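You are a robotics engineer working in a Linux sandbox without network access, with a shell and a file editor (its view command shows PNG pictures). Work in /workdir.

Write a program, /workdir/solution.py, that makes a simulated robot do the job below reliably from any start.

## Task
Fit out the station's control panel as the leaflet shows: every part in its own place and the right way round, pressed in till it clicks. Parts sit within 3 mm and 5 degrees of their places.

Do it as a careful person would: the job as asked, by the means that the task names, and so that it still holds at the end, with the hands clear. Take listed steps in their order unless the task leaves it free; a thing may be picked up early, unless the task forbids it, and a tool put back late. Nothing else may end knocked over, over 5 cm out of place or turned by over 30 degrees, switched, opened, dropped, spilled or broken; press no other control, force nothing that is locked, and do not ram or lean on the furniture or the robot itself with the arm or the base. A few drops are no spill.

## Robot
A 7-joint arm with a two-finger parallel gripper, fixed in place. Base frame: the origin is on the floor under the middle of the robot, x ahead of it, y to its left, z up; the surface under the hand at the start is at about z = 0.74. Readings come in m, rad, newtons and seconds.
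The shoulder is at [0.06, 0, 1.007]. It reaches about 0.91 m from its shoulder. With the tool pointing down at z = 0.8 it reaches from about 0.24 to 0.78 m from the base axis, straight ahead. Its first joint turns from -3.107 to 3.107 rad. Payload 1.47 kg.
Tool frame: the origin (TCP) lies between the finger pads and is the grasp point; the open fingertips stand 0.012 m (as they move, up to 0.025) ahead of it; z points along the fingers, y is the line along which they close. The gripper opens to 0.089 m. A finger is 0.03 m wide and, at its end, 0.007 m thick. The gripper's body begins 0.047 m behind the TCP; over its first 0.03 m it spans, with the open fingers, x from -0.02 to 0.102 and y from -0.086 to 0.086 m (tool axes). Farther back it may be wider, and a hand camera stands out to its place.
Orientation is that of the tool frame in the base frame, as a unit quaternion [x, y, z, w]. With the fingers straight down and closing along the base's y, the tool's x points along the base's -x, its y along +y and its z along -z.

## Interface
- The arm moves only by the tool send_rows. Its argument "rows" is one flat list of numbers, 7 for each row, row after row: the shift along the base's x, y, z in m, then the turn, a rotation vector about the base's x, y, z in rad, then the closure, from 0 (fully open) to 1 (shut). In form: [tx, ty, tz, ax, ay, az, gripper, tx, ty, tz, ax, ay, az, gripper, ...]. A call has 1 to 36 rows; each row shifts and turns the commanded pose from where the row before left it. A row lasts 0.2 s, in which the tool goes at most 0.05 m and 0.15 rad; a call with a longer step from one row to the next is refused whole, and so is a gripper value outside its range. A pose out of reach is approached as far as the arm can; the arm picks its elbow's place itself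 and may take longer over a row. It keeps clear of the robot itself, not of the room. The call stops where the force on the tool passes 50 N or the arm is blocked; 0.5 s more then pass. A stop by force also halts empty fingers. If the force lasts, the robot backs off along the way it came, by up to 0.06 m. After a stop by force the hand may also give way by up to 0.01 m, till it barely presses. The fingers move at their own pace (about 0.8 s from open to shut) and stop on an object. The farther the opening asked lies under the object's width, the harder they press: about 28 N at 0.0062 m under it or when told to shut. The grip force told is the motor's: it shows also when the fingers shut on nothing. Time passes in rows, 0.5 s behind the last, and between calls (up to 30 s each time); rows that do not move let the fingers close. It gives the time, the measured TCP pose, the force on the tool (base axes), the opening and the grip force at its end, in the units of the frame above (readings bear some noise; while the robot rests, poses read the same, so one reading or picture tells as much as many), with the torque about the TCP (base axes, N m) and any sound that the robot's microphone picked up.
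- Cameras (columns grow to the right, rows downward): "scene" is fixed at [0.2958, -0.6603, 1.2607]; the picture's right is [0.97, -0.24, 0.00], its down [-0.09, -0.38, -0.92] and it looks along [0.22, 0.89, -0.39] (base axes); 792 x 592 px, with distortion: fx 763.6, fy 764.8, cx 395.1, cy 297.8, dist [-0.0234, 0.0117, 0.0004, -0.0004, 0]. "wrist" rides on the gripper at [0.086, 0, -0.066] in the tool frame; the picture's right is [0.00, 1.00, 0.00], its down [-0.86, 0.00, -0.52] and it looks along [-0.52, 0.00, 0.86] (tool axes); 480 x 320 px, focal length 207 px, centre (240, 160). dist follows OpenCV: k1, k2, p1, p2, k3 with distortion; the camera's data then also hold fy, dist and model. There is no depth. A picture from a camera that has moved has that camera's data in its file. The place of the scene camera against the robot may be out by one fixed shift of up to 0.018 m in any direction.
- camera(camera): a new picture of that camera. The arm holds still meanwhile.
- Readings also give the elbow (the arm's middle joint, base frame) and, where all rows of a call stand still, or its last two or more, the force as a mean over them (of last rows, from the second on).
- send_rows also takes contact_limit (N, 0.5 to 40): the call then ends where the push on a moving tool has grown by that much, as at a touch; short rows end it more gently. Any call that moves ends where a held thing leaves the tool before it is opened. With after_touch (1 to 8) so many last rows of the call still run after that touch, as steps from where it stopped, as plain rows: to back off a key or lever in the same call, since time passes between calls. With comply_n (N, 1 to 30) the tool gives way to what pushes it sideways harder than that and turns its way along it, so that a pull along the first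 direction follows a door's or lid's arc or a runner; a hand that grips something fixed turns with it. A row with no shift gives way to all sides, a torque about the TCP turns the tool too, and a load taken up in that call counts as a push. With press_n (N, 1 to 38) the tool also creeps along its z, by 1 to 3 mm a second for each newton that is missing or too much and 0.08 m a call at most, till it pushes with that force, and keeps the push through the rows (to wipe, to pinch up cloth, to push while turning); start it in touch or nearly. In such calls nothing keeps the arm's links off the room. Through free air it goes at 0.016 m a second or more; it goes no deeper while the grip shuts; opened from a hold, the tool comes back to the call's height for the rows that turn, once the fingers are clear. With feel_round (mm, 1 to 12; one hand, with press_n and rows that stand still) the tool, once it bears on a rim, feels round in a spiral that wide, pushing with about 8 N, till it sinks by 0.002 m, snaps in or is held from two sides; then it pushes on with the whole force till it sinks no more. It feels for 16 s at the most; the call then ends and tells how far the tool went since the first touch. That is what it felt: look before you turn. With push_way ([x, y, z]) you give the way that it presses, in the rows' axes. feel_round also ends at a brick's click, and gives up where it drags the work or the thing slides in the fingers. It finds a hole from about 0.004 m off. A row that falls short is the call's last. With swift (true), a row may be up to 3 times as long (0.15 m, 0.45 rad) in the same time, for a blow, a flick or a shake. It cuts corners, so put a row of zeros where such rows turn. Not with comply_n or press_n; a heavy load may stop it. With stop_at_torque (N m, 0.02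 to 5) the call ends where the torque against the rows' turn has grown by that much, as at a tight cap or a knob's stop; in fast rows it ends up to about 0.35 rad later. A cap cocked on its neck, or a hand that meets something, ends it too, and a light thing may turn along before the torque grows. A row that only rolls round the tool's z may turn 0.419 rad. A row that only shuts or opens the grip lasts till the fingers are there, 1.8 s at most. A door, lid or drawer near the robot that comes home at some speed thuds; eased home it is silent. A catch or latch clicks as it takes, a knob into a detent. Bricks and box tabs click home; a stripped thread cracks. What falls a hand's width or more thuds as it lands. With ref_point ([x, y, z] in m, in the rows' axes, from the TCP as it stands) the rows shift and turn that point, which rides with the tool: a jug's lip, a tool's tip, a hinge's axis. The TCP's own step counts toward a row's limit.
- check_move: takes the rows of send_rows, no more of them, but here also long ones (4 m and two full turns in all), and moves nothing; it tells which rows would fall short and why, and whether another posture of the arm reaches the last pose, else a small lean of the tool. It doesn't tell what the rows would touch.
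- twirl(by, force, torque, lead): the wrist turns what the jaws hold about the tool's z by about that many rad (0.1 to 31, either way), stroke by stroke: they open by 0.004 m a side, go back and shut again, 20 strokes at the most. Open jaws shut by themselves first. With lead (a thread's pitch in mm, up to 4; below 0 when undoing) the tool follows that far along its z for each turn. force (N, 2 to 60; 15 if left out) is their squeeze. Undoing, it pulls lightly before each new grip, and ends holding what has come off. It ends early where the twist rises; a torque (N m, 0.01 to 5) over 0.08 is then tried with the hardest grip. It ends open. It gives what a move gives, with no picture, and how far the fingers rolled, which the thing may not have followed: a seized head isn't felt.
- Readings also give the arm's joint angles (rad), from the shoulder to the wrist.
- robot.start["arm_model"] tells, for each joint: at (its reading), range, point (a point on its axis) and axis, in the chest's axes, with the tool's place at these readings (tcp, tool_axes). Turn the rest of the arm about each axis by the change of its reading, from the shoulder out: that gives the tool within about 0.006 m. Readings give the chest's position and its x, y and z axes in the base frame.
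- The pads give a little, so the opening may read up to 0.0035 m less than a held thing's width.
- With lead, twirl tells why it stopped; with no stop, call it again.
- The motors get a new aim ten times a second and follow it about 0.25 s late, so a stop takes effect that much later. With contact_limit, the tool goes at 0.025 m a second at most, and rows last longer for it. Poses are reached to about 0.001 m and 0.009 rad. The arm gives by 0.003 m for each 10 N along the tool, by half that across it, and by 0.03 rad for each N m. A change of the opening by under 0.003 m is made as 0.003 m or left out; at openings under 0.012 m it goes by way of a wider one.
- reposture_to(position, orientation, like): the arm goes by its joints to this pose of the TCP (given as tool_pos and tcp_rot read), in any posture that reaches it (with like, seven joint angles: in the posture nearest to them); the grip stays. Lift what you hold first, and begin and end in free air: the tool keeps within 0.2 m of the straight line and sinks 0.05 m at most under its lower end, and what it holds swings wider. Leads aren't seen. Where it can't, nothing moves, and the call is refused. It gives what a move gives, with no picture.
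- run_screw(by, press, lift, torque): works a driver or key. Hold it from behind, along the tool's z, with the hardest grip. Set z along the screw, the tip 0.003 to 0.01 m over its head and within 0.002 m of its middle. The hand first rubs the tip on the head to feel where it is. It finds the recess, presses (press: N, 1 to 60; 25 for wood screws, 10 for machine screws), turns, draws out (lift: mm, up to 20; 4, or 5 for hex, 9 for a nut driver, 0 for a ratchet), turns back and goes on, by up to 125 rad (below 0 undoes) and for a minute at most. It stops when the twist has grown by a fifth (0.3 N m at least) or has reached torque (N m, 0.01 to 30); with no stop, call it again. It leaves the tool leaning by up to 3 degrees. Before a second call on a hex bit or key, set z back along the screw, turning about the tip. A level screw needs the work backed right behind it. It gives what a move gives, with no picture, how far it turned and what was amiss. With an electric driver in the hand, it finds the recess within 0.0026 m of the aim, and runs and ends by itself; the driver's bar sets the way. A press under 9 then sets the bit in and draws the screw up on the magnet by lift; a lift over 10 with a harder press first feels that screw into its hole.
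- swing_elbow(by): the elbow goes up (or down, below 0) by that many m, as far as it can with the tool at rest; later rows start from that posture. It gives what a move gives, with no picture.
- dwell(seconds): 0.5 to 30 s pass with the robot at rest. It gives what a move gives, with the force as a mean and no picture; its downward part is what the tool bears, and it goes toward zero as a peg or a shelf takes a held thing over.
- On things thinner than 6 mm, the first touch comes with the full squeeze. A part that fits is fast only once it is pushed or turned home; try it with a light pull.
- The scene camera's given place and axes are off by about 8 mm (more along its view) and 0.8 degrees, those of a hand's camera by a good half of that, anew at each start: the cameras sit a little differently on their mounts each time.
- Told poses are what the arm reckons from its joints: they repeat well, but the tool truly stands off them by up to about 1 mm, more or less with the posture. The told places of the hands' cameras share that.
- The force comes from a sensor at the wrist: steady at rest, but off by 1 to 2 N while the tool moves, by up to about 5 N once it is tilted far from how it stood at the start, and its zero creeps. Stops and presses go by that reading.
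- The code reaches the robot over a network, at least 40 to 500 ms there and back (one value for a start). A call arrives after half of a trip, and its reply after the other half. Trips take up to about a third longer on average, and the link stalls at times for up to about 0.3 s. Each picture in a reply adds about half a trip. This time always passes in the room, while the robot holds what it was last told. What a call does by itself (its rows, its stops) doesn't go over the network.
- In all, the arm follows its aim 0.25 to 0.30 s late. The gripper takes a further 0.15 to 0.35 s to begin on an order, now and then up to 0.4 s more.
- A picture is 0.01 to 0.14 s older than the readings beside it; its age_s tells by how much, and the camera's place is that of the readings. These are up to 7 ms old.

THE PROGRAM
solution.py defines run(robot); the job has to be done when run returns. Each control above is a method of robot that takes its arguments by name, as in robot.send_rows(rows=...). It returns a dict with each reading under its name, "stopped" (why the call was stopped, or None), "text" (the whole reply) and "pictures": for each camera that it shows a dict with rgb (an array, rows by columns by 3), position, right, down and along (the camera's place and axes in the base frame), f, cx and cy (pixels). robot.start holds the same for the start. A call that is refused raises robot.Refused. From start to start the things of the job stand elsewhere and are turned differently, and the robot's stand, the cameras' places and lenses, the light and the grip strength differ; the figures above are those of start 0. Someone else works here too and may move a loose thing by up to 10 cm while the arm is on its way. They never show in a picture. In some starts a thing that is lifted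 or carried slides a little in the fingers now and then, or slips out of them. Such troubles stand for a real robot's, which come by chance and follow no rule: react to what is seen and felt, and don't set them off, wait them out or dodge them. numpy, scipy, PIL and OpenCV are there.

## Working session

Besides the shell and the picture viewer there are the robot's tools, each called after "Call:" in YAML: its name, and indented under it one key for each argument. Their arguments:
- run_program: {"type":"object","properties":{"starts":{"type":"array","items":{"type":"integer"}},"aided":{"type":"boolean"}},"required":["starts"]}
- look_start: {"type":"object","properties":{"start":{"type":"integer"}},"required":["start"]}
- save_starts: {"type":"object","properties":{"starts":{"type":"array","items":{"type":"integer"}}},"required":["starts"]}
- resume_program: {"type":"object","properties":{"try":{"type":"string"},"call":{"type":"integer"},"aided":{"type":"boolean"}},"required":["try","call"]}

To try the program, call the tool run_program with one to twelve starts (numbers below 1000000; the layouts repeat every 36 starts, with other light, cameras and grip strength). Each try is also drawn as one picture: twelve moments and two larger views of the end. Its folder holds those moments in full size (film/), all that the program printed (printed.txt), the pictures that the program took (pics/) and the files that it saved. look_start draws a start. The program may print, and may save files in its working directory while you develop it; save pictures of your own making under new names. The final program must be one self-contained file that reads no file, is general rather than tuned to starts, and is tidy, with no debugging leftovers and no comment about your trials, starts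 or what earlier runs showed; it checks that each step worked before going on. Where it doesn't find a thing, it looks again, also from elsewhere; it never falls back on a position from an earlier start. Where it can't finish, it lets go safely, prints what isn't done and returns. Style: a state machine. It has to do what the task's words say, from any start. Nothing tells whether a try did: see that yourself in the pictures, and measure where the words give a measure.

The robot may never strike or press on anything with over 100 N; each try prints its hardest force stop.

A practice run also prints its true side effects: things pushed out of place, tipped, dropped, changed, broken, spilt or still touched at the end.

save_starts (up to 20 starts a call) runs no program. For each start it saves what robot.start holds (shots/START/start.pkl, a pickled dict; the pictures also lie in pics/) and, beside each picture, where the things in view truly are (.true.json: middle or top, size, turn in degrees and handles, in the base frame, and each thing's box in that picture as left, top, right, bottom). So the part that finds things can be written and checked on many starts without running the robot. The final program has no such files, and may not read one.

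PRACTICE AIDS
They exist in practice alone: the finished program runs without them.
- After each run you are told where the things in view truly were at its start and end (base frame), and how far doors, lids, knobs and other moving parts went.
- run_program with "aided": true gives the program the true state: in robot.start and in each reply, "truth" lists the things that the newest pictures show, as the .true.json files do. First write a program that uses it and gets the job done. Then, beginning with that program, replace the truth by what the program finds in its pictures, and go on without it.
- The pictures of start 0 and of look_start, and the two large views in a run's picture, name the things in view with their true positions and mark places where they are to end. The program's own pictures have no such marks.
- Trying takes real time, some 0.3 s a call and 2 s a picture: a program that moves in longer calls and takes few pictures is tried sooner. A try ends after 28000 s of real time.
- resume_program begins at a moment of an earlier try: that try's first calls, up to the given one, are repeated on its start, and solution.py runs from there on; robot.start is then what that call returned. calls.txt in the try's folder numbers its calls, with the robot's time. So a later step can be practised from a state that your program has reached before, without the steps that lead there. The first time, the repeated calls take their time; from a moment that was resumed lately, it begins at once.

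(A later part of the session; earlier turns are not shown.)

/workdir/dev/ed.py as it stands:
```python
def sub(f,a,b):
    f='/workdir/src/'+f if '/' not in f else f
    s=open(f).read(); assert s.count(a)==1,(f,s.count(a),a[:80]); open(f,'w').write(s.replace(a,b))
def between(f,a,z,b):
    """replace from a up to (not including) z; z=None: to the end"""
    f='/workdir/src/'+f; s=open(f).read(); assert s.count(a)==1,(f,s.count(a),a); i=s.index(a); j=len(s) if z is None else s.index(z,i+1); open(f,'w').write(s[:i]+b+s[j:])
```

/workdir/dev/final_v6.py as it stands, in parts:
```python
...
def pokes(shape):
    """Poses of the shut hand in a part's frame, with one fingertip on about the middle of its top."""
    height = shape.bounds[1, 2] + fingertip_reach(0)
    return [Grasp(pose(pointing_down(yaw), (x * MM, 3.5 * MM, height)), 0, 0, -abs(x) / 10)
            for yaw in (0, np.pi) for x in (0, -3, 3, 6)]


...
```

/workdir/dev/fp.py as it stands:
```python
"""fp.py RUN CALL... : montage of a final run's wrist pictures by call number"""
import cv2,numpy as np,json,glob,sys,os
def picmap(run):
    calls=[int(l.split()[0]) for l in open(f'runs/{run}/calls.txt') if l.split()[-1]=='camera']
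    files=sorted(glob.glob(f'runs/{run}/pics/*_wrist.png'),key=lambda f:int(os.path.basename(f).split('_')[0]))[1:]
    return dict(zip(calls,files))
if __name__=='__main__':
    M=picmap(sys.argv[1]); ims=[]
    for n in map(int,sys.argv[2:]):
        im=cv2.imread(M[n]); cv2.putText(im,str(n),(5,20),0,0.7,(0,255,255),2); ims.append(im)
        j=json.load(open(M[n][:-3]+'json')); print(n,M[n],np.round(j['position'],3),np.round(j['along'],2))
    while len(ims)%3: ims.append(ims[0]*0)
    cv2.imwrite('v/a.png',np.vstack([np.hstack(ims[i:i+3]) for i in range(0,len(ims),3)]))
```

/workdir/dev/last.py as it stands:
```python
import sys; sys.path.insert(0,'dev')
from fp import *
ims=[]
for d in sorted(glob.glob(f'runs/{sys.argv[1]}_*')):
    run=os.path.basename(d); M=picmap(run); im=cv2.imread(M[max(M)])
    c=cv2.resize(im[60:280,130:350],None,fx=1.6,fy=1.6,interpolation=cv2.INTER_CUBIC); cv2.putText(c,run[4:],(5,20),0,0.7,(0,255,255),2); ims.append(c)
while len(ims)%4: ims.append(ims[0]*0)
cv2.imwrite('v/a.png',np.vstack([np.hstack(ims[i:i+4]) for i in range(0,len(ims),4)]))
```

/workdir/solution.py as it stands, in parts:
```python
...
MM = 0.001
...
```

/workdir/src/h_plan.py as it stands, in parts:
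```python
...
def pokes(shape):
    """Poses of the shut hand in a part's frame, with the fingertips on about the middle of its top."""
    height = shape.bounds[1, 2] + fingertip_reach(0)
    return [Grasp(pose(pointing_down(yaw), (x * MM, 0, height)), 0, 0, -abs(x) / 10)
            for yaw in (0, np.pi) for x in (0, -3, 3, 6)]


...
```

Call:
resume_program:
  try: "046_start160"
  call: 709

```text
start 160: the program ran to its end; ended at 1820 s after 1 calls; force stops 0; side effects: none; picture: runs/048_start160/film.png
truly, at the start (base frame, m): power module middle [0.715, 0.15, 0.761], turned 140.0 degrees; processor module middle [0.459, 0.342, 0.761], turned -40.0 degrees; input module middle [0.359, 0.116, 0.754], turned -179.0 degrees; output module middle [0.342, 0.268, 0.754], turned 1.0 degrees; analogue module middle [0.615, 0.193, 0.754], turned 44.0 degrees; end module middle [0.315, 0.185, 0.752], turned 117.0 degrees; orange terminal block middle [0.655, -0.214, 0.748], turned 74.0 degrees; green terminal block middle [0.533, -0.318, 0.748], turned 33.0 degrees; red terminal block middle [0.534, -0.244, 0.748], turned 122.0 degrees; blue terminal block middle [0.387, -0.285, 0.748], turned -126.0 degrees; memory card middle [0.345, -0.15, 0.76], turned -90.0 degrees; plug-in relay middle [0.345, 0.016, 0.751], turned 65.0 degrees; plug-in relay middle [0.529, -0.431, 0.751], turned 17.0 degrees; plug-in relay middle [0.342, -0.08, 0.751], turned -151.0 degrees; plug-in relay middle [0.385, -0.36, 0.751], turned -180.0 degrees; purple fuse carrier middle [0.626, -0.292, 0.747], turned -175.0 degrees
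truly, at the end (base frame, m): power module middle [0.547, 0.033, 0.796], turned -90.0 degrees; processor module middle [0.547, -0.011, 0.799], turned -90.0 degrees; input module middle [0.547, -0.048, 0.797], turned -90.0 degrees; output module middle [0.547, -0.078, 0.796], turned -90.0 degrees; analogue module middle [0.547, -0.108, 0.797], turned -90.0 degrees; end module middle [0.547, -0.136, 0.783], turned -90.0 degrees; orange terminal block middle [0.552, 0.033, 0.834], turned -90.0 degrees; green terminal block middle [0.552, -0.048, 0.834], turned -90.0 degrees; red terminal block middle [0.552, -0.078, 0.834], turned -90.0 degrees; blue terminal block middle [0.552, -0.108, 0.834], turned -90.0 degrees; memory card middle [0.552, -0.011, 0.837], turned -90.0 degrees; plug-in relay middle [0.449, 0.03, 0.792], turned -90.0 degrees; plug-in relay middle [0.449, -0.012, 0.792], turned -90.0 degrees; plug-in relay middle [0.449, -0.054, 0.792], turned -90.0 degrees; plug-in relay middle [0.449, 0.072, 0.792], turned -90.0 degrees; purple fuse carrier middle [0.449, -0.106, 0.781], turned -90.0 degrees
The panel is fitted out.
```

```bash
cd /workdir; R=$(ls runs | tail -1); echo $R; grep -E 'poke|SOUND|FAULT' runs/$R/out.txt | cut -c1-80
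```

```text
048_start160
```

```bash
cd /workdir; SEED=77 python dev/build.py resume 046_start160 709 choose 0
```

```text
(no output)
```

Call:
resume_program:
  try: "046_start160"
  call: 709

```text
start 160: the program ran to its end; ended at 2064 s after 100 calls; force stops 0; side effects: none; picture: runs/049_start160/film.png
truly, at the start (base frame, m): power module middle [0.715, 0.15, 0.761], turned 140.0 degrees; processor module middle [0.459, 0.342, 0.761], turned -40.0 degrees; input module middle [0.359, 0.116, 0.754], turned -179.0 degrees; output module middle [0.342, 0.268, 0.754], turned 1.0 degrees; analogue module middle [0.615, 0.193, 0.754], turned 44.0 degrees; end module middle [0.315, 0.185, 0.752], turned 117.0 degrees; orange terminal block middle [0.655, -0.214, 0.748], turned 74.0 degrees; green terminal block middle [0.533, -0.318, 0.748], turned 33.0 degrees; red terminal block middle [0.534, -0.244, 0.748], turned 122.0 degrees; blue terminal block middle [0.387, -0.285, 0.748], turned -126.0 degrees; memory card middle [0.345, -0.15, 0.76], turned -90.0 degrees; plug-in relay middle [0.345, 0.016, 0.751], turned 65.0 degrees; plug-in relay middle [0.529, -0.431, 0.751], turned 17.0 degrees; plug-in relay middle [0.342, -0.08, 0.751], turned -151.0 degrees; plug-in relay middle [0.385, -0.36, 0.751], turned -180.0 degrees; purple fuse carrier middle [0.626, -0.292, 0.747], turned -175.0 degrees
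truly, at the end (base frame, m): power module middle [0.547, 0.033, 0.797], turned -90.0 degrees; processor module middle [0.547, -0.011, 0.799], turned -90.0 degrees; input module middle [0.547, -0.048, 0.796], turned -90.0 degrees; output module middle [0.547, -0.078, 0.797], turned -90.0 degrees; analogue module middle [0.547, -0.108, 0.797], turned -90.0 degrees; end module middle [0.547, -0.136, 0.783], turned -90.0 degrees; orange terminal block middle [0.552, 0.033, 0.834], turned -90.0 degrees; green terminal block middle [0.552, -0.048, 0.834], turned -90.0 degrees; red terminal block middle [0.552, -0.078, 0.834], turned -90.0 degrees; blue terminal block middle [0.552, -0.108, 0.834], turned -90.0 degrees; memory card middle [0.552, -0.011, 0.837], turned -90.0 degrees; plug-in relay middle [0.449, 0.03, 0.792], turned -90.0 degrees; plug-in relay middle [0.449, -0.012, 0.792], turned -90.0 degrees; plug-in relay middle [0.449, -0.054, 0.792], turned -90.0 degrees; plug-in relay middle [0.449, 0.072, 0.792], turned -90.0 degrees; purple fuse carrier middle [0.449, -0.106, 0.781], turned -90.0 degrees
The panel is fitted out.
```

```bash
cd /workdir; R=$(ls runs | tail -1); echo $R; grep -E 'poke|SOUND|FAULT' runs/$R/out.txt | grep -v 'poked 15' | cut -c1-80
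```

```text
049_start160
    poke end module [0.059 -0.685 0.085] stopped in row 11: the force on the too
    poked 30 [-0.041 -0.985 -0.215] [-5 0.1 27.4] None
    poked 4 [-2.541 0.215 0.085] [1.6 -0.7 4.4] None
    poke terminal block of the power module [0.221 -0.184 0.145] stopped in row 
    poked 30 [1.421 -0.184 -0.255] [-6.3 -1.3 29.1] None
    poked 4 [-1.279 -0.284 -0.155] [2.5 0 4.8] None
    poke terminal block of the input module [0.138 0.016 -0.055] stopped in row 
    poked 30 [0.638 -0.284 -0.055] [-5.6 -0.5 28.4] None
    poked 4 [-2.462 -0.184 -0.155] [1.7 -1 3.8] None
    poke terminal block of the output module [0.545 0.016 -0.055] stopped in row
    poked 30 [1.345 0.016 -0.155] [-5.6 -0.3 28.4] None
    poked 4 [-2.155 0.716 -0.155] [1.3 -1.5 3.7] None
    poke terminal block of the analogue module [0.052 0.316 0.045] stopped in ro
    poked 30 [0.852 -0.084 -0.355] [-5.6 0.7 29.5] None
    poked 4 [-2.648 0.916 -0.055] [2.3 -1.3 4.4] None
    poke memory card [0.23 0.416 -0.355] stopped in row 12: the force on the too
    poked 12 [2.63 0.116 -1.055] [-0.9 -0.7 11.6] None
    poked 4 [1.23 0.416 -0.555] [-1 -0.4 4.4] None
    poke relay 1 [0.512 0.193 -1.355] stopped in row 13: the force on the tool c
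    poked 30 [0.612 -0.007 -1.855] [0.6 -0.5 17.8] None
    poked 4 [-1.988 -0.407 -0.955] [2 0.5 4.5] None
    poke relay 2 [0.321 0.293 -1.155] stopped in row 11: the force on the tool c
    poked 30 [0.621 0.193 -1.855] [-3.4 -0.4 28.3] None
    poked 4 [-1.379 -0.407 -0.855] [2.3 -0.7 4.7] None
    poke relay 3 [0.431 -0.107 -1.055] stopped in row 13: the force on the tool 
    poked 30 [0.331 -0.307 -1.855] [-3.4 -0.8 30.3] None
    poked 4 [-1.369 -0.307 -0.855] [2.3 -0.7 4.4] None
    poke relay 4 [-0.86 -0.107 -0.655] stopped in row 11: the force on the tool 
    poked 30 [-0.66 -0.407 -1.755] [-0.6 -0.6 17.9] None
    poked 4 [-2.66 0.093 -1.055] [1.7 -1.4 5.5] None
    poke purple fuse carrier [0.251 0.193 -0.155] stopped in row 11: the force o
    poked 30 [-0.049 0.093 -0.555] [-4.6 0.2 27.1] None
    poked 4 [-2.549 0.693 -0.155] [1.4 -1.2 3.5] None
    poke yellow fuse carrier [0.258 0.693 -0.255] stopped in row 11: the force o
    poked 30 [0.058 0.593 -0.655] [-5.5 -0.1 27.1] None
    poked 4 [-3.042 1.693 -0.155] [1.4 -1.6 3.6] None
    poke white fuse carrier [-0.235 -0.107 -0.155] stopped in row 12: the force 
    poked 30 [-0.235 -0.107 -0.455] [-3.7 0.4 27.1] None
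    poked 4 [-2.835 1.293 -0.155] [1.1 -1.3 4.4] None
```

```bash
cd /workdir; cat > /tmp/e6.py <<'EOF'
import sys; sys.path.insert(0,'dev')
from ed import sub
sub('h_plan.py','''with the fingertips on about the middle of its top."""''','''with one fingertip on about the middle of its top."""''')
sub('h_plan.py','''(x * MM, 0, height)''','''(x * MM, 3.5 * MM, height)''')
EOF
python /tmp/e6.py; python dev/build.py final; awk 'length>120' solution.py; cmp solution.py dev/final_v6.py && echo same; grep -nE 'note|mark\(|print\(' solution.py
```

```text
same
2043:        print('Not fitted: ' + ', '.join(undone) if undone else 'The panel is fitted out.')
```

Call:
run_program:
  starts: [161,162,163,164,165,166,167,168,169,170,171,172]

```text
start 161: the program ran to its end; ended at 1476 s after 703 calls; force stops 0; side effects: none; picture: runs/050_start161/film.png
truly, at the start (base frame, m): power module middle [0.664, 0.332, 0.761], turned 47.0 degrees; processor module middle [0.339, 0.301, 0.761], turned 67.0 degrees; input module middle [0.448, 0.249, 0.754], turned -68.0 degrees; output module middle [0.462, 0.451, 0.754], turned -99.0 degrees; analogue module middle [0.304, 0.148, 0.754], turned 75.0 degrees; end module middle [0.575, 0.251, 0.752], turned -7.0 degrees; orange terminal block middle [0.311, -0.268, 0.748], turned -25.0 degrees; green terminal block middle [0.278, -0.397, 0.748], turned 1.0 degrees; red terminal block middle [0.37, -0.249, 0.748], turned -37.0 degrees; blue terminal block middle [0.252, -0.225, 0.748], turned 132.0 degrees; memory card middle [0.295, -0.1, 0.76], turned -90.0 degrees; plug-in relay middle [0.293, -0.152, 0.751], turned 105.0 degrees; plug-in relay middle [0.581, -0.385, 0.751], turned -11.0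 degrees; plug-in relay middle [0.373, -0.366, 0.751], turned 155.0 degrees; plug-in relay middle [0.546, -0.316, 0.751], turned 14.0 degrees; purple fuse carrier middle [0.49, -0.235, 0.747], turned -15.0 degrees
truly, at the end (base frame, m): power module middle [0.497, 0.083, 0.797], turned -90.0 degrees; processor module middle [0.497, 0.039, 0.799], turned -90.0 degrees; input module middle [0.497, 0.002, 0.797], turned -90.0 degrees; output module middle [0.497, -0.028, 0.796], turned -90.0 degrees; analogue module middle [0.497, -0.058, 0.797], turned -90.0 degrees; end module middle [0.497, -0.086, 0.784], turned -90.0 degrees; orange terminal block middle [0.502, 0.083, 0.834], turned -90.0 degrees; green terminal block middle [0.502, 0.002, 0.834], turned -90.0 degrees; red terminal block middle [0.502, -0.028, 0.834], turned -90.0 degrees; blue terminal block middle [0.502, -0.058, 0.834], turned -90.0 degrees; memory card middle [0.502, 0.039, 0.837], turned -90.0 degrees; plug-in relay middle [0.399, -0.004, 0.792], turned -90.0 degrees; plug-in relay middle [0.399, 0.122, 0.792], turned -90.0 degrees; plug-in relay middle [0.399, 0.08, 0.792], turned -90.0 degrees; plug-in relay middle [0.399, 0.038, 0.792], turned -90.0 degrees; purple fuse carrier middle [0.399, -0.056, 0.781], turned -90.0 degrees
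The panel is fitted out.

start 162: the program ran to its end; ended at 1375 s after 628 calls; force stops 0; side effects: none; picture: runs/050_start162/film.png
truly, at the start (base frame, m): power module middle [0.352, 0.32, 0.761], turned -143.0 degrees; processor module middle [0.443, 0.314, 0.761], turned -94.0 degrees; input module middle [0.394, 0.446, 0.754], turned -154.0 degrees; output module middle [0.375, 0.223, 0.754], turned -126.0 degrees; analogue module middle [0.604, 0.373, 0.754], turned 110.0 degrees; end module middle [0.369, 0.125, 0.752], turned 98.0 degrees; orange terminal block middle [0.47, -0.246, 0.748], turned -168.0 degrees; green terminal block middle [0.313, -0.219, 0.748], turned -179.0 degrees; red terminal block middle [0.471, -0.37, 0.748], turned 70.0 degrees; blue terminal block middle [0.585, -0.234, 0.748], turned -146.0 degrees; memory card middle [0.345, -0.05, 0.76], turned -90.0 degrees; plug-in relay middle [0.388, -0.263, 0.751], turned -134.0 degrees; plug-in relay middle [0.351, -0.416, 0.751], turned 155.0 degrees; plug-in relay middle [0.528, -0.156, 0.751], turned 143.0 degrees; plug-in relay middle [0.648, -0.32, 0.751], turned -29.0 degrees; purple fuse carrier middle [0.653, -0.381, 0.747], turned -130.0 degrees
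truly, at the end (base frame, m): power module middle [0.547, 0.133, 0.796], turned -90.0 degrees; processor module middle [0.547, 0.089, 0.799], turned -90.0 degrees; input module middle [0.547, 0.052, 0.796], turned -90.0 degrees; output module middle [0.547, 0.022, 0.797], turned -90.0 degrees; analogue module middle [0.547, -0.008, 0.797], turned -90.0 degrees; end module middle [0.547, -0.036, 0.784], turned -90.0 degrees; orange terminal block middle [0.552, 0.133, 0.834], turned -90.0 degrees; green terminal block middle [0.552, 0.052, 0.834], turned -90.0 degrees; red terminal block middle [0.552, 0.022, 0.834], turned -90.0 degrees; blue terminal block middle [0.552, -0.008, 0.834], turned -90.0 degrees; memory card middle [0.552, 0.089, 0.837], turned -90.0 degrees; plug-in relay middle [0.449, 0.046, 0.792], turned -90.0 degrees; plug-in relay middle [0.449, 0.172, 0.792], turned -90.0 degrees; plug-in relay middle [0.449, 0.088, 0.792], turned -90.0 degrees; plug-in relay middle [0.449, 0.13, 0.792], turned -90.0 degrees; purple fuse carrier middle [0.449, -0.006, 0.781], turned -90.0 degrees
The panel is fitted out.

start 163: the program ran to its end; ended at 1530 s after 639 calls; force stops 0; side effects: none; picture: runs/050_start163/film.png
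truly, at the start (base frame, m): power module middle [0.339, 0.228, 0.761], turned -93.0 degrees; processor module middle [0.149, 0.505, 0.761], turned 75.0 degrees; input module middle [0.295, 0.608, 0.754], turned 147.0 degrees; output module middle [0.103, 0.417, 0.754], turned -142.0 degrees; analogue module middle [0.164, 0.344, 0.754], turned -45.0 degrees; end module middle [0.158, 0.637, 0.752], turned -72.0 degrees; orange terminal block middle [0.655, 0.293, 0.748], turned 150.0 degrees; green terminal block middle [0.758, 0.008, 0.748], turned -83.0 degrees; red terminal block middle [0.661, 0.074, 0.748], turned -26.0 degrees; blue terminal block middle [0.705, -0.04, 0.748], turned 39.0 degrees; memory card middle [0.385, 0.173, 0.76], turned -45.0 degrees; plug-in relay middle [0.375, 0.078, 0.751], turned 164.0 degrees; plug-in relay middle [0.73, 0.131, 0.751], turned -15.0 degrees; plug-in relay middle [0.642, 0.154, 0.751], turned -73.0 degrees; plug-in relay middle [0.568, 0.179, 0.751], turned 158.0 degrees; purple fuse carrier middle [0.646, -0.097, 0.747], turned 53.0 degrees
truly, at the end (base frame, m): power module middle [0.399, 0.445, 0.796], turned -45.0 degrees; processor module middle [0.43, 0.415, 0.799], turned -45.0 degrees; input module middle [0.456, 0.388, 0.796], turned -45.0 degrees; output module middle [0.477, 0.367, 0.797], turned -45.0 degrees; analogue module middle [0.499, 0.346, 0.797], turned -45.0 degrees; end module middle [0.518, 0.326, 0.783], turned -45.0 degrees; orange terminal block middle [0.402, 0.449, 0.834], turned -45.0 degrees; green terminal block middle [0.46, 0.392, 0.834], turned -45.0 degrees; red terminal block middle [0.481, 0.37, 0.834], turned -45.0 degrees; blue terminal block middle [0.502, 0.349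, 0.834], turned -45.0 degrees; memory card middle [0.433, 0.419, 0.837], turned -45.0 degrees; plug-in relay middle [0.332, 0.374, 0.792], turned -45.0 degrees; plug-in relay middle [0.302, 0.404, 0.792], turned -45.0 degrees; plug-in relay middle [0.391, 0.315, 0.792], turned -45.0 degrees; plug-in relay middle [0.361, 0.344, 0.792], turned -45.0 degrees; purple fuse carrier middle [0.428, 0.278, 0.781], turned -45.0 degrees
The panel is fitted out.

start 164: the program ran to its end; ended at 1628 s after 716 calls; force stops 0; side effects: none; picture: runs/050_start164/film.png
truly, at the start (base frame, m): power module middle [0.297, 0.441, 0.761], turned 71.0 degrees; processor module middle [0.204, 0.554, 0.761], turned -55.0 degrees; input module middle [0.373, 0.688, 0.754], turned -50.0 degrees; output module middle [0.205, 0.343, 0.754], turned 95.0 degrees; analogue module middle [0.343, 0.214, 0.754], turned 106.0 degrees; end module middle [0.21, 0.653, 0.752], turned -144.0 degrees; orange terminal block middle [0.631, 0.229, 0.748], turned 8.0 degrees; green terminal block middle [0.563, 0.031, 0.748], turned -121.0 degrees; red terminal block middle [0.553, 0.154, 0.748], turned -147.0 degrees; blue terminal block middle [0.627, -0.041, 0.748], turned -81.0 degrees; memory card middle [0.421, 0.138, 0.76], turned -45.0 degrees; plug-in relay middle [0.787, 0.181, 0.751], turned -171.0 degrees; plug-in relay middle [0.688, 0.268, 0.751], turned -38.0 degrees; plug-in relay middle [0.672, 0.171, 0.751], turned 159.0 degrees; plug-in relay middle [0.727, 0.216, 0.751], turned 47.0 degrees; purple fuse carrier middle [0.495, 0.083, 0.747], turned 81.0 degrees
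truly, at the end (base frame, m): power module middle [0.434, 0.41, 0.796], turned -45.0 degrees; processor module middle [0.465, 0.379, 0.799], turned -45.0 degrees; input module middle [0.491, 0.353, 0.796], turned -45.0 degrees; output module middle [0.513, 0.332, 0.796], turned -45.0 degrees; analogue module middle [0.534, 0.31, 0.796], turned -45.0 degrees; end module middle [0.554, 0.291, 0.783], turned -45.0 degrees; orange terminal block middle [0.438, 0.414, 0.834], turned -45.0 degrees; green terminal block middle [0.495, 0.356, 0.834], turned -45.0 degrees; red terminal block middle [0.516, 0.335, 0.834], turned -45.0 degrees; blue terminal block middle [0.537, 0.314, 0.834], turned -45.0 degrees; memory card middle [0.469, 0.383, 0.837], turned -45.0 degrees; plug-in relay middle [0.397, 0.309, 0.792], turned -45.0 degrees; plug-in relay middle [0.426, 0.279, 0.792], turned -45.0 degrees; plug-in relay middle [0.337, 0.368, 0.792], turned -45.0 degrees; plug-in relay middle [0.367, 0.339, 0.792], turned -45.0 degrees; purple fuse carrier middle [0.463, 0.243, 0.781], turned -45.0 degrees
The panel is fitted out.

start 165: the program ran to its end; ended at 1831 s after 965 calls; force stops 0; side effects: none; picture: runs/050_start165/film.png
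truly, at the start (base frame, m): power module middle [0.11, 0.473, 0.761], turned -152.0 degrees; processor module middle [0.197, 0.392, 0.761], turned -58.0 degrees; input module middle [0.27, 0.528, 0.754], turned 52.0 degrees; output module middle [0.164, 0.591, 0.754], turned 35.0 degrees; analogue module middle [0.052, 0.664, 0.754], turned 147.0 degrees; end module middle [0.215, 0.308, 0.752], turned -176.0 degrees; orange terminal block middle [0.549, -0.002, 0.748], turned -101.0 degrees; green terminal block middle [0.504, 0.166, 0.748], turned 123.0 degrees; red terminal block middle [0.74, 0.277, 0.748], turned -156.0 degrees; blue terminal block middle [0.565, 0.324, 0.748], turned 143.0 degrees; memory card middle [0.35, 0.209, 0.76], turned -45.0 degrees; plug-in relay middle [0.283, 0.26, 0.751], turned -152.0 degrees; plug-in relay middle [0.326, 0.183, 0.751], turned -169.0 degrees; plug-in relay middle [0.536, 0.257, 0.751], turned -39.0 degrees; plug-in relay middle [0.62, 0.111, 0.751], turned 117.0 degrees; purple fuse carrier middle [0.601, 0.184, 0.747], turned -55.0 degrees
truly, at the end (base frame, m): power module middle [0.364, 0.481, 0.796], turned -45.0 degrees; processor module middle [0.395, 0.45, 0.799], turned -45.0 degrees; input module middle [0.421, 0.423, 0.796], turned -45.0 degrees; output module middle [0.442, 0.402, 0.796], turned -45.0 degrees; analogue module middle [0.463, 0.381, 0.796], turned -45.0 degrees; end module middle [0.483, 0.361, 0.784], turned -45.0 degrees; orange terminal block middle [0.367, 0.484, 0.834], turned -45.0 degrees; green terminal block middle [0.424, 0.427, 0.834], turned -45.0 degrees; red terminal block middle [0.446, 0.406, 0.834], turned -45.0 degrees; blue terminal block middle [0.467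, 0.385, 0.834], turned -45.0 degrees; memory card middle [0.212, 0.563, 0.752], turned -29.0 degrees; plug-in relay middle [0.296, 0.409, 0.792], turned -45.0 degrees; plug-in relay middle [0.356, 0.35, 0.792], turned -45.0 degrees; plug-in relay middle [0.326, 0.38, 0.792], turned -45.0 degrees; plug-in relay middle [0.267, 0.439, 0.792], turned -45.0 degrees; purple fuse carrier middle [0.392, 0.313, 0.781], turned -45.0 degrees
Not fitted: memory card

start 166: the program ran to its end; ended at 1543 s after 678 calls; force stops 0; side effects: none; picture: runs/050_start166/film.png
truly, at the start (base frame, m): power module middle [0.589, 0.138, 0.761], turned 102.0 degrees; processor module middle [0.478, 0.217, 0.761], turned -64.0 degrees; input module middle [0.424, 0.029, 0.754], turned 96.0 degrees; output module middle [0.348, 0.041, 0.754], turned -167.0 degrees; analogue module middle [0.701, -0.014, 0.754], turned 180.0 degrees; end module middle [0.362, 0.171, 0.752], turned -97.0 degrees; orange terminal block middle [0.428, -0.044, 0.748], turned 170.0 degrees; green terminal block middle [0.384, -0.104, 0.748], turned 162.0 degrees; red terminal block middle [0.684, -0.41, 0.748], turned -83.0 degrees; blue terminal block middle [0.523, -0.425, 0.748], turned 110.0 degrees; memory card middle [0.395, -0.2, 0.76], turned -90.0 degrees; plug-in relay middle [0.345, -0.421, 0.751], turned 97.0 degrees; plug-in relay middle [0.508, -0.332, 0.751], turned 23.0 degrees; plug-in relay middle [0.401, -0.332, 0.751], turned 150.0 degrees; plug-in relay middle [0.611, -0.474, 0.751], turned -89.0 degrees; purple fuse carrier middle [0.492, -0.557, 0.747], turned 60.0 degrees
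truly, at the end (base frame, m): power module middle [0.597, -0.017, 0.797], turned -90.0 degrees; processor module middle [0.597, -0.061, 0.799], turned -90.0 degrees; input module middle [0.597, -0.098, 0.796], turned -90.0 degrees; output module middle [0.597, -0.128, 0.796], turned -90.0 degrees; analogue module middle [0.597, -0.158, 0.797], turned -90.0 degrees; end module middle [0.597, -0.186, 0.784], turned -90.0 degrees; orange terminal block middle [0.602, -0.017, 0.834], turned -90.0 degrees; green terminal block middle [0.602, -0.098, 0.834], turned -90.0 degrees; red terminal block middle [0.602, -0.128, 0.834], turned -90.0 degrees; blue terminal block middle [0.602, -0.158, 0.834], turned -90.0 degrees; memory card middle [0.602, -0.061, 0.837], turned -90.0 degrees; plug-in relay middle [0.499, 0.022, 0.792], turned -90.0 degrees; plug-in relay middle [0.499, -0.104, 0.792], turned -90.0 degrees; plug-in relay middle [0.499, -0.062, 0.792], turned -90.0 degrees; plug-in relay middle [0.499, -0.02, 0.793], turned -90.0 degrees; purple fuse carrier middle [0.499, -0.156, 0.781], turned -90.0 degrees
The panel is fitted out.

start 167: the program ran to its end; ended at 1508 s after 706 calls; force stops 0; side effects: none; picture: runs/050_start167/film.png
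truly, at the start (base frame, m): power module middle [0.377, 0.363, 0.761], turned 41.0 degrees; processor module middle [0.598, 0.33, 0.761], turned 124.0 degrees; input module middle [0.468, 0.358, 0.754], turned 14.0 degrees; output module middle [0.366, 0.231, 0.754], turned 78.0 degrees; analogue module middle [0.518, 0.158, 0.754], turned 24.0 degrees; end module middle [0.377, 0.011, 0.752], turned -52.0 degrees; orange terminal block middle [0.388, -0.272, 0.748], turned 1.0 degrees; green terminal block middle [0.411, -0.547, 0.748], turned -15.0 degrees; red terminal block middle [0.638, -0.35, 0.748], turned -84.0 degrees; blue terminal block middle [0.374, -0.344, 0.748], turned 62.0 degrees; memory card middle [0.345, -0.15, 0.76], turned -90.0 degrees; plug-in relay middle [0.304, -0.456, 0.751], turned -112.0 degrees; plug-in relay middle [0.522, -0.426, 0.751], turned -165.0 degrees; plug-in relay middle [0.51, -0.291, 0.751], turned -21.0 degrees; plug-in relay middle [0.326, -0.229, 0.751], turned -88.0 degrees; purple fuse carrier middle [0.449, -0.238, 0.747], turned -178.0 degrees
truly, at the end (base frame, m): power module middle [0.547, 0.033, 0.797], turned -90.0 degrees; processor module middle [0.547, -0.01, 0.799], turned -90.0 degrees; input module middle [0.547, -0.048, 0.796], turned -90.0 degrees; output module middle [0.547, -0.078, 0.796], turned -90.0 degrees; analogue module middle [0.547, -0.108, 0.797], turned -90.0 degrees; end module middle [0.547, -0.136, 0.784], turned -90.0 degrees; orange terminal block middle [0.552, 0.033, 0.834], turned -90.0 degrees; green terminal block middle [0.552, -0.048, 0.834], turned -90.0 degrees; red terminal block middle [0.552, -0.078, 0.834], turned -90.0 degrees; blue terminal block middle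 [0.552, -0.108, 0.834], turned -90.0 degrees; memory card middle [0.552, -0.01, 0.838], turned -90.0 degrees; plug-in relay middle [0.449, 0.03, 0.792], turned -90.0 degrees; plug-in relay middle [0.449, -0.054, 0.792], turned -90.0 degrees; plug-in relay middle [0.449, -0.012, 0.792], turned -90.0 degrees; plug-in relay middle [0.449, 0.072, 0.792], turned -90.0 degrees; purple fuse carrier middle [0.449, -0.106, 0.781], turned -90.0 degrees
The panel is fitted out.

start 168: the program ran to its end; ended at 1808 s after 770 calls; force stops 0; side effects: none; picture: runs/050_start168/film.png
truly, at the start (base frame, m): power module middle [0.294, 0.459, 0.761], turned -60.0 degrees; processor module middle [0.376, 0.587, 0.761], turned 143.0 degrees; input module middle [0.197, 0.425, 0.754], turned 26.0 degrees; output module middle [0.288, 0.298, 0.754], turned -165.0 degrees; analogue module middle [0.222, 0.269, 0.754], turned -138.0 degrees; end module middle [0.084, 0.594, 0.752], turned 95.0 degrees; orange terminal block middle [0.336, 0.234, 0.748], turned -47.0 degrees; green terminal block middle [0.6, 0.088, 0.748], turned 81.0 degrees; red terminal block middle [0.602, 0.171, 0.748], turned 84.0 degrees; blue terminal block middle [0.566, -0.037, 0.748], turned -2.0 degrees; memory card middle [0.421, 0.138, 0.76], turned -45.0 degrees; plug-in relay middle [0.396, 0.209, 0.751], turned -2.0 degrees; plug-in relay middle [0.444, 0.16, 0.751], turned -52.0 degrees; plug-in relay middle [0.376, 0.126, 0.751], turned 20.0 degrees; plug-in relay middle [0.73, 0.056, 0.751], turned 140.0 degrees; purple fuse carrier middle [0.554, 0.412, 0.747], turned -125.0 degrees
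truly, at the end (base frame, m): power module middle [0.434, 0.41, 0.796], turned -45.0 degrees; processor module middle [0.465, 0.379, 0.799], turned -45.0 degrees; input module middle [0.492, 0.353, 0.797], turned -45.0 degrees; output module middle [0.513, 0.331, 0.796], turned -45.0 degrees; analogue module middle [0.534, 0.31, 0.796], turned -45.0 degrees; end module middle [0.553, 0.291, 0.784], turned -45.0 degrees; orange terminal block middle [0.438, 0.413, 0.834], turned -45.0 degrees; green terminal block middle [0.496, 0.356, 0.834], turned -45.0 degrees; red terminal block middle [0.516, 0.335, 0.834], turned -46.0 degrees; blue terminal block middle [0.538, 0.314, 0.834], turned -45.0 degrees; memory card middle [0.469, 0.383, 0.837], turned -45.0 degrees; plug-in relay middle [0.397, 0.309, 0.792], turned -45.0 degrees; plug-in relay middle [0.367, 0.339, 0.792], turned -45.0 degrees; plug-in relay middle [0.426, 0.279, 0.792], turned -45.0 degrees; plug-in relay middle [0.337, 0.368, 0.792], turned -45.0 degrees; purple fuse carrier middle [0.463, 0.242, 0.781], turned 135.0 degrees
The panel is fitted out.

start 169: the program ran to its end; ended at 1633 s after 714 calls; force stops 0; side effects: none; picture: runs/050_start169/film.png
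truly, at the start (base frame, m): power module middle [0.213, 0.551, 0.761], turned 106.0 degrees; processor module middle [0.067, 0.565, 0.761], turned -140.0 degrees; input module middle [0.432, 0.644, 0.754], turned -136.0 degrees; output module middle [0.286, 0.324, 0.754], turned 87.0 degrees; analogue module middle [0.24, 0.449, 0.754], turned -118.0 degrees; end module middle [0.272, 0.657, 0.752], turned -99.0 degrees; orange terminal block middle [0.723, 0.329, 0.748], turned -118.0 degrees; green terminal block middle [0.679, 0.369, 0.748], turned 44.0 degrees; red terminal block middle [0.689, 0.032, 0.748], turned -168.0 degrees; blue terminal block middle [0.655, 0.128, 0.748], turned -24.0 degrees; memory card middle [0.421, 0.209, 0.76], turned -45.0 degrees; plug-in relay middle [0.394, 0.272, 0.751], turned -172.0 degrees; plug-in relay middle [0.624, 0.295, 0.751], turned -150.0 degrees; plug-in relay middle [0.709, 0.179, 0.751], turned -47.0 degrees; plug-in relay middle [0.325, 0.212, 0.751], turned 112.0 degrees; purple fuse carrier middle [0.563, 0.181, 0.747], turned -159.0 degrees
truly, at the end (base frame, m): power module middle [0.434, 0.481, 0.797], turned -45.0 degrees; processor module middle [0.465, 0.45, 0.799], turned -45.0 degrees; input module middle [0.492, 0.423, 0.796], turned -45.0 degrees; output module middle [0.513, 0.402, 0.796], turned -45.0 degrees; analogue module middle [0.534, 0.381, 0.797], turned -45.0 degrees; end module middle [0.554, 0.361, 0.784], turned -45.0 degrees; orange terminal block middle [0.438, 0.484, 0.834], turned -45.0 degrees; green terminal block middle [0.495, 0.427, 0.834], turned -45.0 degrees; red terminal block middle [0.516, 0.406, 0.834], turned -45.0 degrees; blue terminal block middle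 [0.538, 0.384, 0.834], turned -45.0 degrees; memory card middle [0.469, 0.454, 0.837], turned -45.0 degrees; plug-in relay middle [0.367, 0.409, 0.792], turned -45.0 degrees; plug-in relay middle [0.426, 0.35, 0.792], turned -45.0 degrees; plug-in relay middle [0.397, 0.38, 0.792], turned -45.0 degrees; plug-in relay middle [0.337, 0.439, 0.792], turned -45.0 degrees; purple fuse carrier middle [0.463, 0.313, 0.781], turned -45.0 degrees
The panel is fitted out.

start 170: the program ran to its end; ended at 1592 s after 711 calls; force stops 0; side effects: none; picture: runs/050_start170/film.png
truly, at the start (base frame, m): power module middle [0.201, 0.637, 0.761], turned 66.0 degrees; processor module middle [0.318, 0.384, 0.761], turned 63.0 degrees; input module middle [0.086, 0.593, 0.754], turned 138.0 degrees; output module middle [0.302, 0.675, 0.754], turned -62.0 degrees; analogue module middle [0.271, 0.526, 0.754], turned -2.0 degrees; end module middle [0.246, 0.441, 0.752], turned -137.0 degrees; orange terminal block middle [0.876, 0.232, 0.748], turned -60.0 degrees; green terminal block middle [0.702, 0.231, 0.748], turned -61.0 degrees; red terminal block middle [0.712, 0.077, 0.748], turned -16.0 degrees; blue terminal block middle [0.764, 0.173, 0.748], turned -100.0 degrees; memory card middle [0.456, 0.244, 0.76], turned -45.0 degrees; plug-in relay middle [0.633, 0.096, 0.751], turned -143.0 degrees; plug-in relay middle [0.745, 0.002, 0.751], turned -48.0 degrees; plug-in relay middle [0.71, -0.041, 0.751], turned -16.0 degrees; plug-in relay middle [0.818, 0.289, 0.751], turned -14.0 degrees; purple fuse carrier middle [0.678, 0.162, 0.747], turned 168.0 degrees
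truly, at the end (base frame, m): power module middle [0.47, 0.516, 0.797], turned -45.0 degrees; processor module middle [0.501, 0.485, 0.799], turned -45.0 degrees; input module middle [0.527, 0.459, 0.796], turned -45.0 degrees; output module middle [0.548, 0.438, 0.796], turned -45.0 degrees; analogue module middle [0.569, 0.416, 0.796], turned -45.0 degrees; end module middle [0.589, 0.397, 0.783], turned -45.0 degrees; orange terminal block middle [0.473, 0.52, 0.834], turned -45.0 degrees; green terminal block middle [0.53, 0.462, 0.834], turned -45.0 degrees; red terminal block middle [0.552, 0.441, 0.834], turned -45.0 degrees; blue terminal block middle [0.573, 0.42, 0.834], turned -45.0 degrees; memory card middle [0.504, 0.489, 0.837], turned -45.0 degrees; plug-in relay middle [0.402, 0.445, 0.792], turned -45.0 degrees; plug-in relay middle [0.462, 0.385, 0.792], turned -45.0 degrees; plug-in relay middle [0.373, 0.474, 0.792], turned -45.0 degrees; plug-in relay middle [0.432, 0.415, 0.792], turned -45.0 degrees; purple fuse carrier middle [0.499, 0.348, 0.781], turned -45.0 degrees
The panel is fitted out.

start 171: the program ran to its end; ended at 1561 s after 681 calls; force stops 0; side effects: none; picture: runs/050_start171/film.png
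truly, at the start (base frame, m): power module middle [0.347, 0.735, 0.761], turned -178.0 degrees; processor module middle [0.225, 0.258, 0.761], turned -116.0 degrees; input module middle [0.515, 0.484, 0.754], turned -40.0 degrees; output module middle [0.339, 0.472, 0.754], turned 37.0 degrees; analogue module middle [0.209, 0.434, 0.754], turned 164.0 degrees; end module middle [0.152, 0.598, 0.752], turned -59.0 degrees; orange terminal block middle [0.579, 0.056, 0.748], turned -58.0 degrees; green terminal block middle [0.582, -0.054, 0.748], turned -20.0 degrees; red terminal block middle [0.691, 0.048, 0.748], turned -23.0 degrees; blue terminal block middle [0.536, 0.105, 0.748], turned -162.0 degrees; memory card middle [0.421, 0.138, 0.76], turned -45.0 degrees; plug-in relay middle [0.813, 0.015, 0.751], turned 65.0 degrees; plug-in relay middle [0.33, 0.196, 0.751], turned 36.0 degrees; plug-in relay middle [0.673, 0.115, 0.751], turned 76.0 degrees; plug-in relay middle [0.656, 0.323, 0.751], turned -178.0 degrees; purple fuse carrier middle [0.496, 0.03, 0.747], turned 144.0 degrees
truly, at the end (base frame, m): power module middle [0.434, 0.41, 0.796], turned -45.0 degrees; processor module middle [0.465, 0.379, 0.799], turned -45.0 degrees; input module middle [0.491, 0.353, 0.797], turned -45.0 degrees; output module middle [0.513, 0.331, 0.796], turned -45.0 degrees; analogue module middle [0.534, 0.31, 0.796], turned -45.0 degrees; end module middle [0.554, 0.29, 0.784], turned -45.0 degrees; orange terminal block middle [0.438, 0.414, 0.834], turned -45.0 degrees; green terminal block middle [0.495, 0.356, 0.834], turned -45.0 degrees; red terminal block middle [0.516, 0.335, 0.834], turned -45.0 degrees; blue terminal block middle [0.538,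 0.314, 0.834], turned -45.0 degrees; memory card middle [0.469, 0.383, 0.837], turned -45.0 degrees; plug-in relay middle [0.337, 0.368, 0.792], turned -45.0 degrees; plug-in relay middle [0.367, 0.339, 0.792], turned -45.0 degrees; plug-in relay middle [0.426, 0.279, 0.792], turned -45.0 degrees; plug-in relay middle [0.397, 0.309, 0.792], turned -45.0 degrees; purple fuse carrier middle [0.463, 0.242, 0.781], turned -45.0 degrees
The panel is fitted out.

start 172: the program ran to its end; ended at 1431 s after 687 calls; force stops 0; side effects: none; picture: runs/050_start172/film.png
truly, at the start (base frame, m): power module middle [0.283, 0.382, 0.761], turned 139.0 degrees; processor module middle [0.224, 0.793, 0.761], turned 65.0 degrees; input module middle [0.045, 0.568, 0.754], turned 175.0 degrees; output module middle [0.248, 0.555, 0.754], turned 56.0 degrees; analogue module middle [0.171, 0.477, 0.754], turned -122.0 degrees; end module middle [0.366, 0.641, 0.752], turned -93.0 degrees; orange terminal block middle [0.683, 0.27, 0.748], turned -175.0 degrees; green terminal block middle [0.584, 0.111, 0.748], turned 126.0 degrees; red terminal block middle [0.645, 0.16, 0.748], turned -155.0 degrees; blue terminal block middle [0.735, 0.365, 0.748], turned 25.0 degrees; memory card middle [0.385, 0.244, 0.76], turned -45.0 degrees; plug-in relay middle [0.585, 0.248, 0.751], turned 131.0 degrees; plug-in relay middle [0.741, 0.211, 0.751], turned -134.0 degrees; plug-in relay middle [0.545, 0.297, 0.751], turned 58.0 degrees; plug-in relay middle [0.491, 0.201, 0.751], turned 132.0 degrees; purple fuse carrier middle [0.553, 0.046, 0.747], turned -151.0 degrees
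truly, at the end (base frame, m): power module middle [0.399, 0.516, 0.796], turned -45.0 degrees; processor module middle [0.43, 0.485, 0.799], turned -45.0 degrees; input module middle [0.456, 0.459, 0.796], turned -45.0 degrees; output module middle [0.477, 0.438, 0.797], turned -45.0 degrees; analogue module middle [0.499, 0.416, 0.796], turned -45.0 degrees; end module middle [0.518, 0.397, 0.784], turned -45.0 degrees; orange terminal block middle [0.402, 0.519, 0.834], turned -45.0 degrees; green terminal block middle [0.46, 0.462, 0.834], turned -45.0 degrees; red terminal block middle [0.481, 0.441, 0.834], turned -45.0 degrees; blue terminal block middle [0.502, 0.42, 0.834], turned -45.0 degrees; memory card middle [0.434, 0.489, 0.837], turned -45.0 degrees; plug-in relay middle [0.361, 0.415, 0.792], turned -45.0 degrees; plug-in relay middle [0.332, 0.445, 0.792], turned -45.0 degrees; plug-in relay middle [0.391, 0.385, 0.792], turned -45.0 degrees; plug-in relay middle [0.301, 0.475, 0.793], turned -45.0 degrees; purple fuse carrier middle [0.428, 0.348, 0.781], turned -45.0 degrees
The panel is fitted out.
```

```bash
cd /workdir; ls runs | tail -15; python dev/episodes.py 050 2>&1 | tail -40; cmp solution.py dev/final_v6.py && echo same
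```

```text
047_start150
048_start160
049_start160
050_start161
050_start162
050_start163
050_start164
050_start165
050_start166
050_start167
050_start168
050_start169
050_start170
050_start171
050_start172
050_start161 145 []
050_start162 138 [(41, 50, 7), (56, 58, 1)]
050_start163 135 []
050_start164 146 []
050_start165 189 [(362, 369, 6), (377, 379, 1), (385, 387, 1)]
050_start166 144 [(161, 170, 7)]
050_start167 145 [(352, 359, 6)]
050_start168 159 [(161, 168, 6), (228, 236, 7), (434, 442, 7), (499, 506, 6), (599, 607, 7), (615, 628, 7)]
050_start169 152 [(142, 150, 7), (486, 494, 7), (529, 531, 1)]
050_start170 151 [(541, 549, 7), (555, 557, 1)]
050_start171 142 []
050_start172 144 [(242, 249, 6), (296, 303, 6)]
same
```

```bash
cd /workdir; rm -f v/a.png; python dev/last.py 050; ls runs/050_start165; cat runs/050_start165/printed.txt | tail -20
```

```text
calls.txt
film
film.png
pics
printed.txt
solution.py
Not fitted: memory card
```

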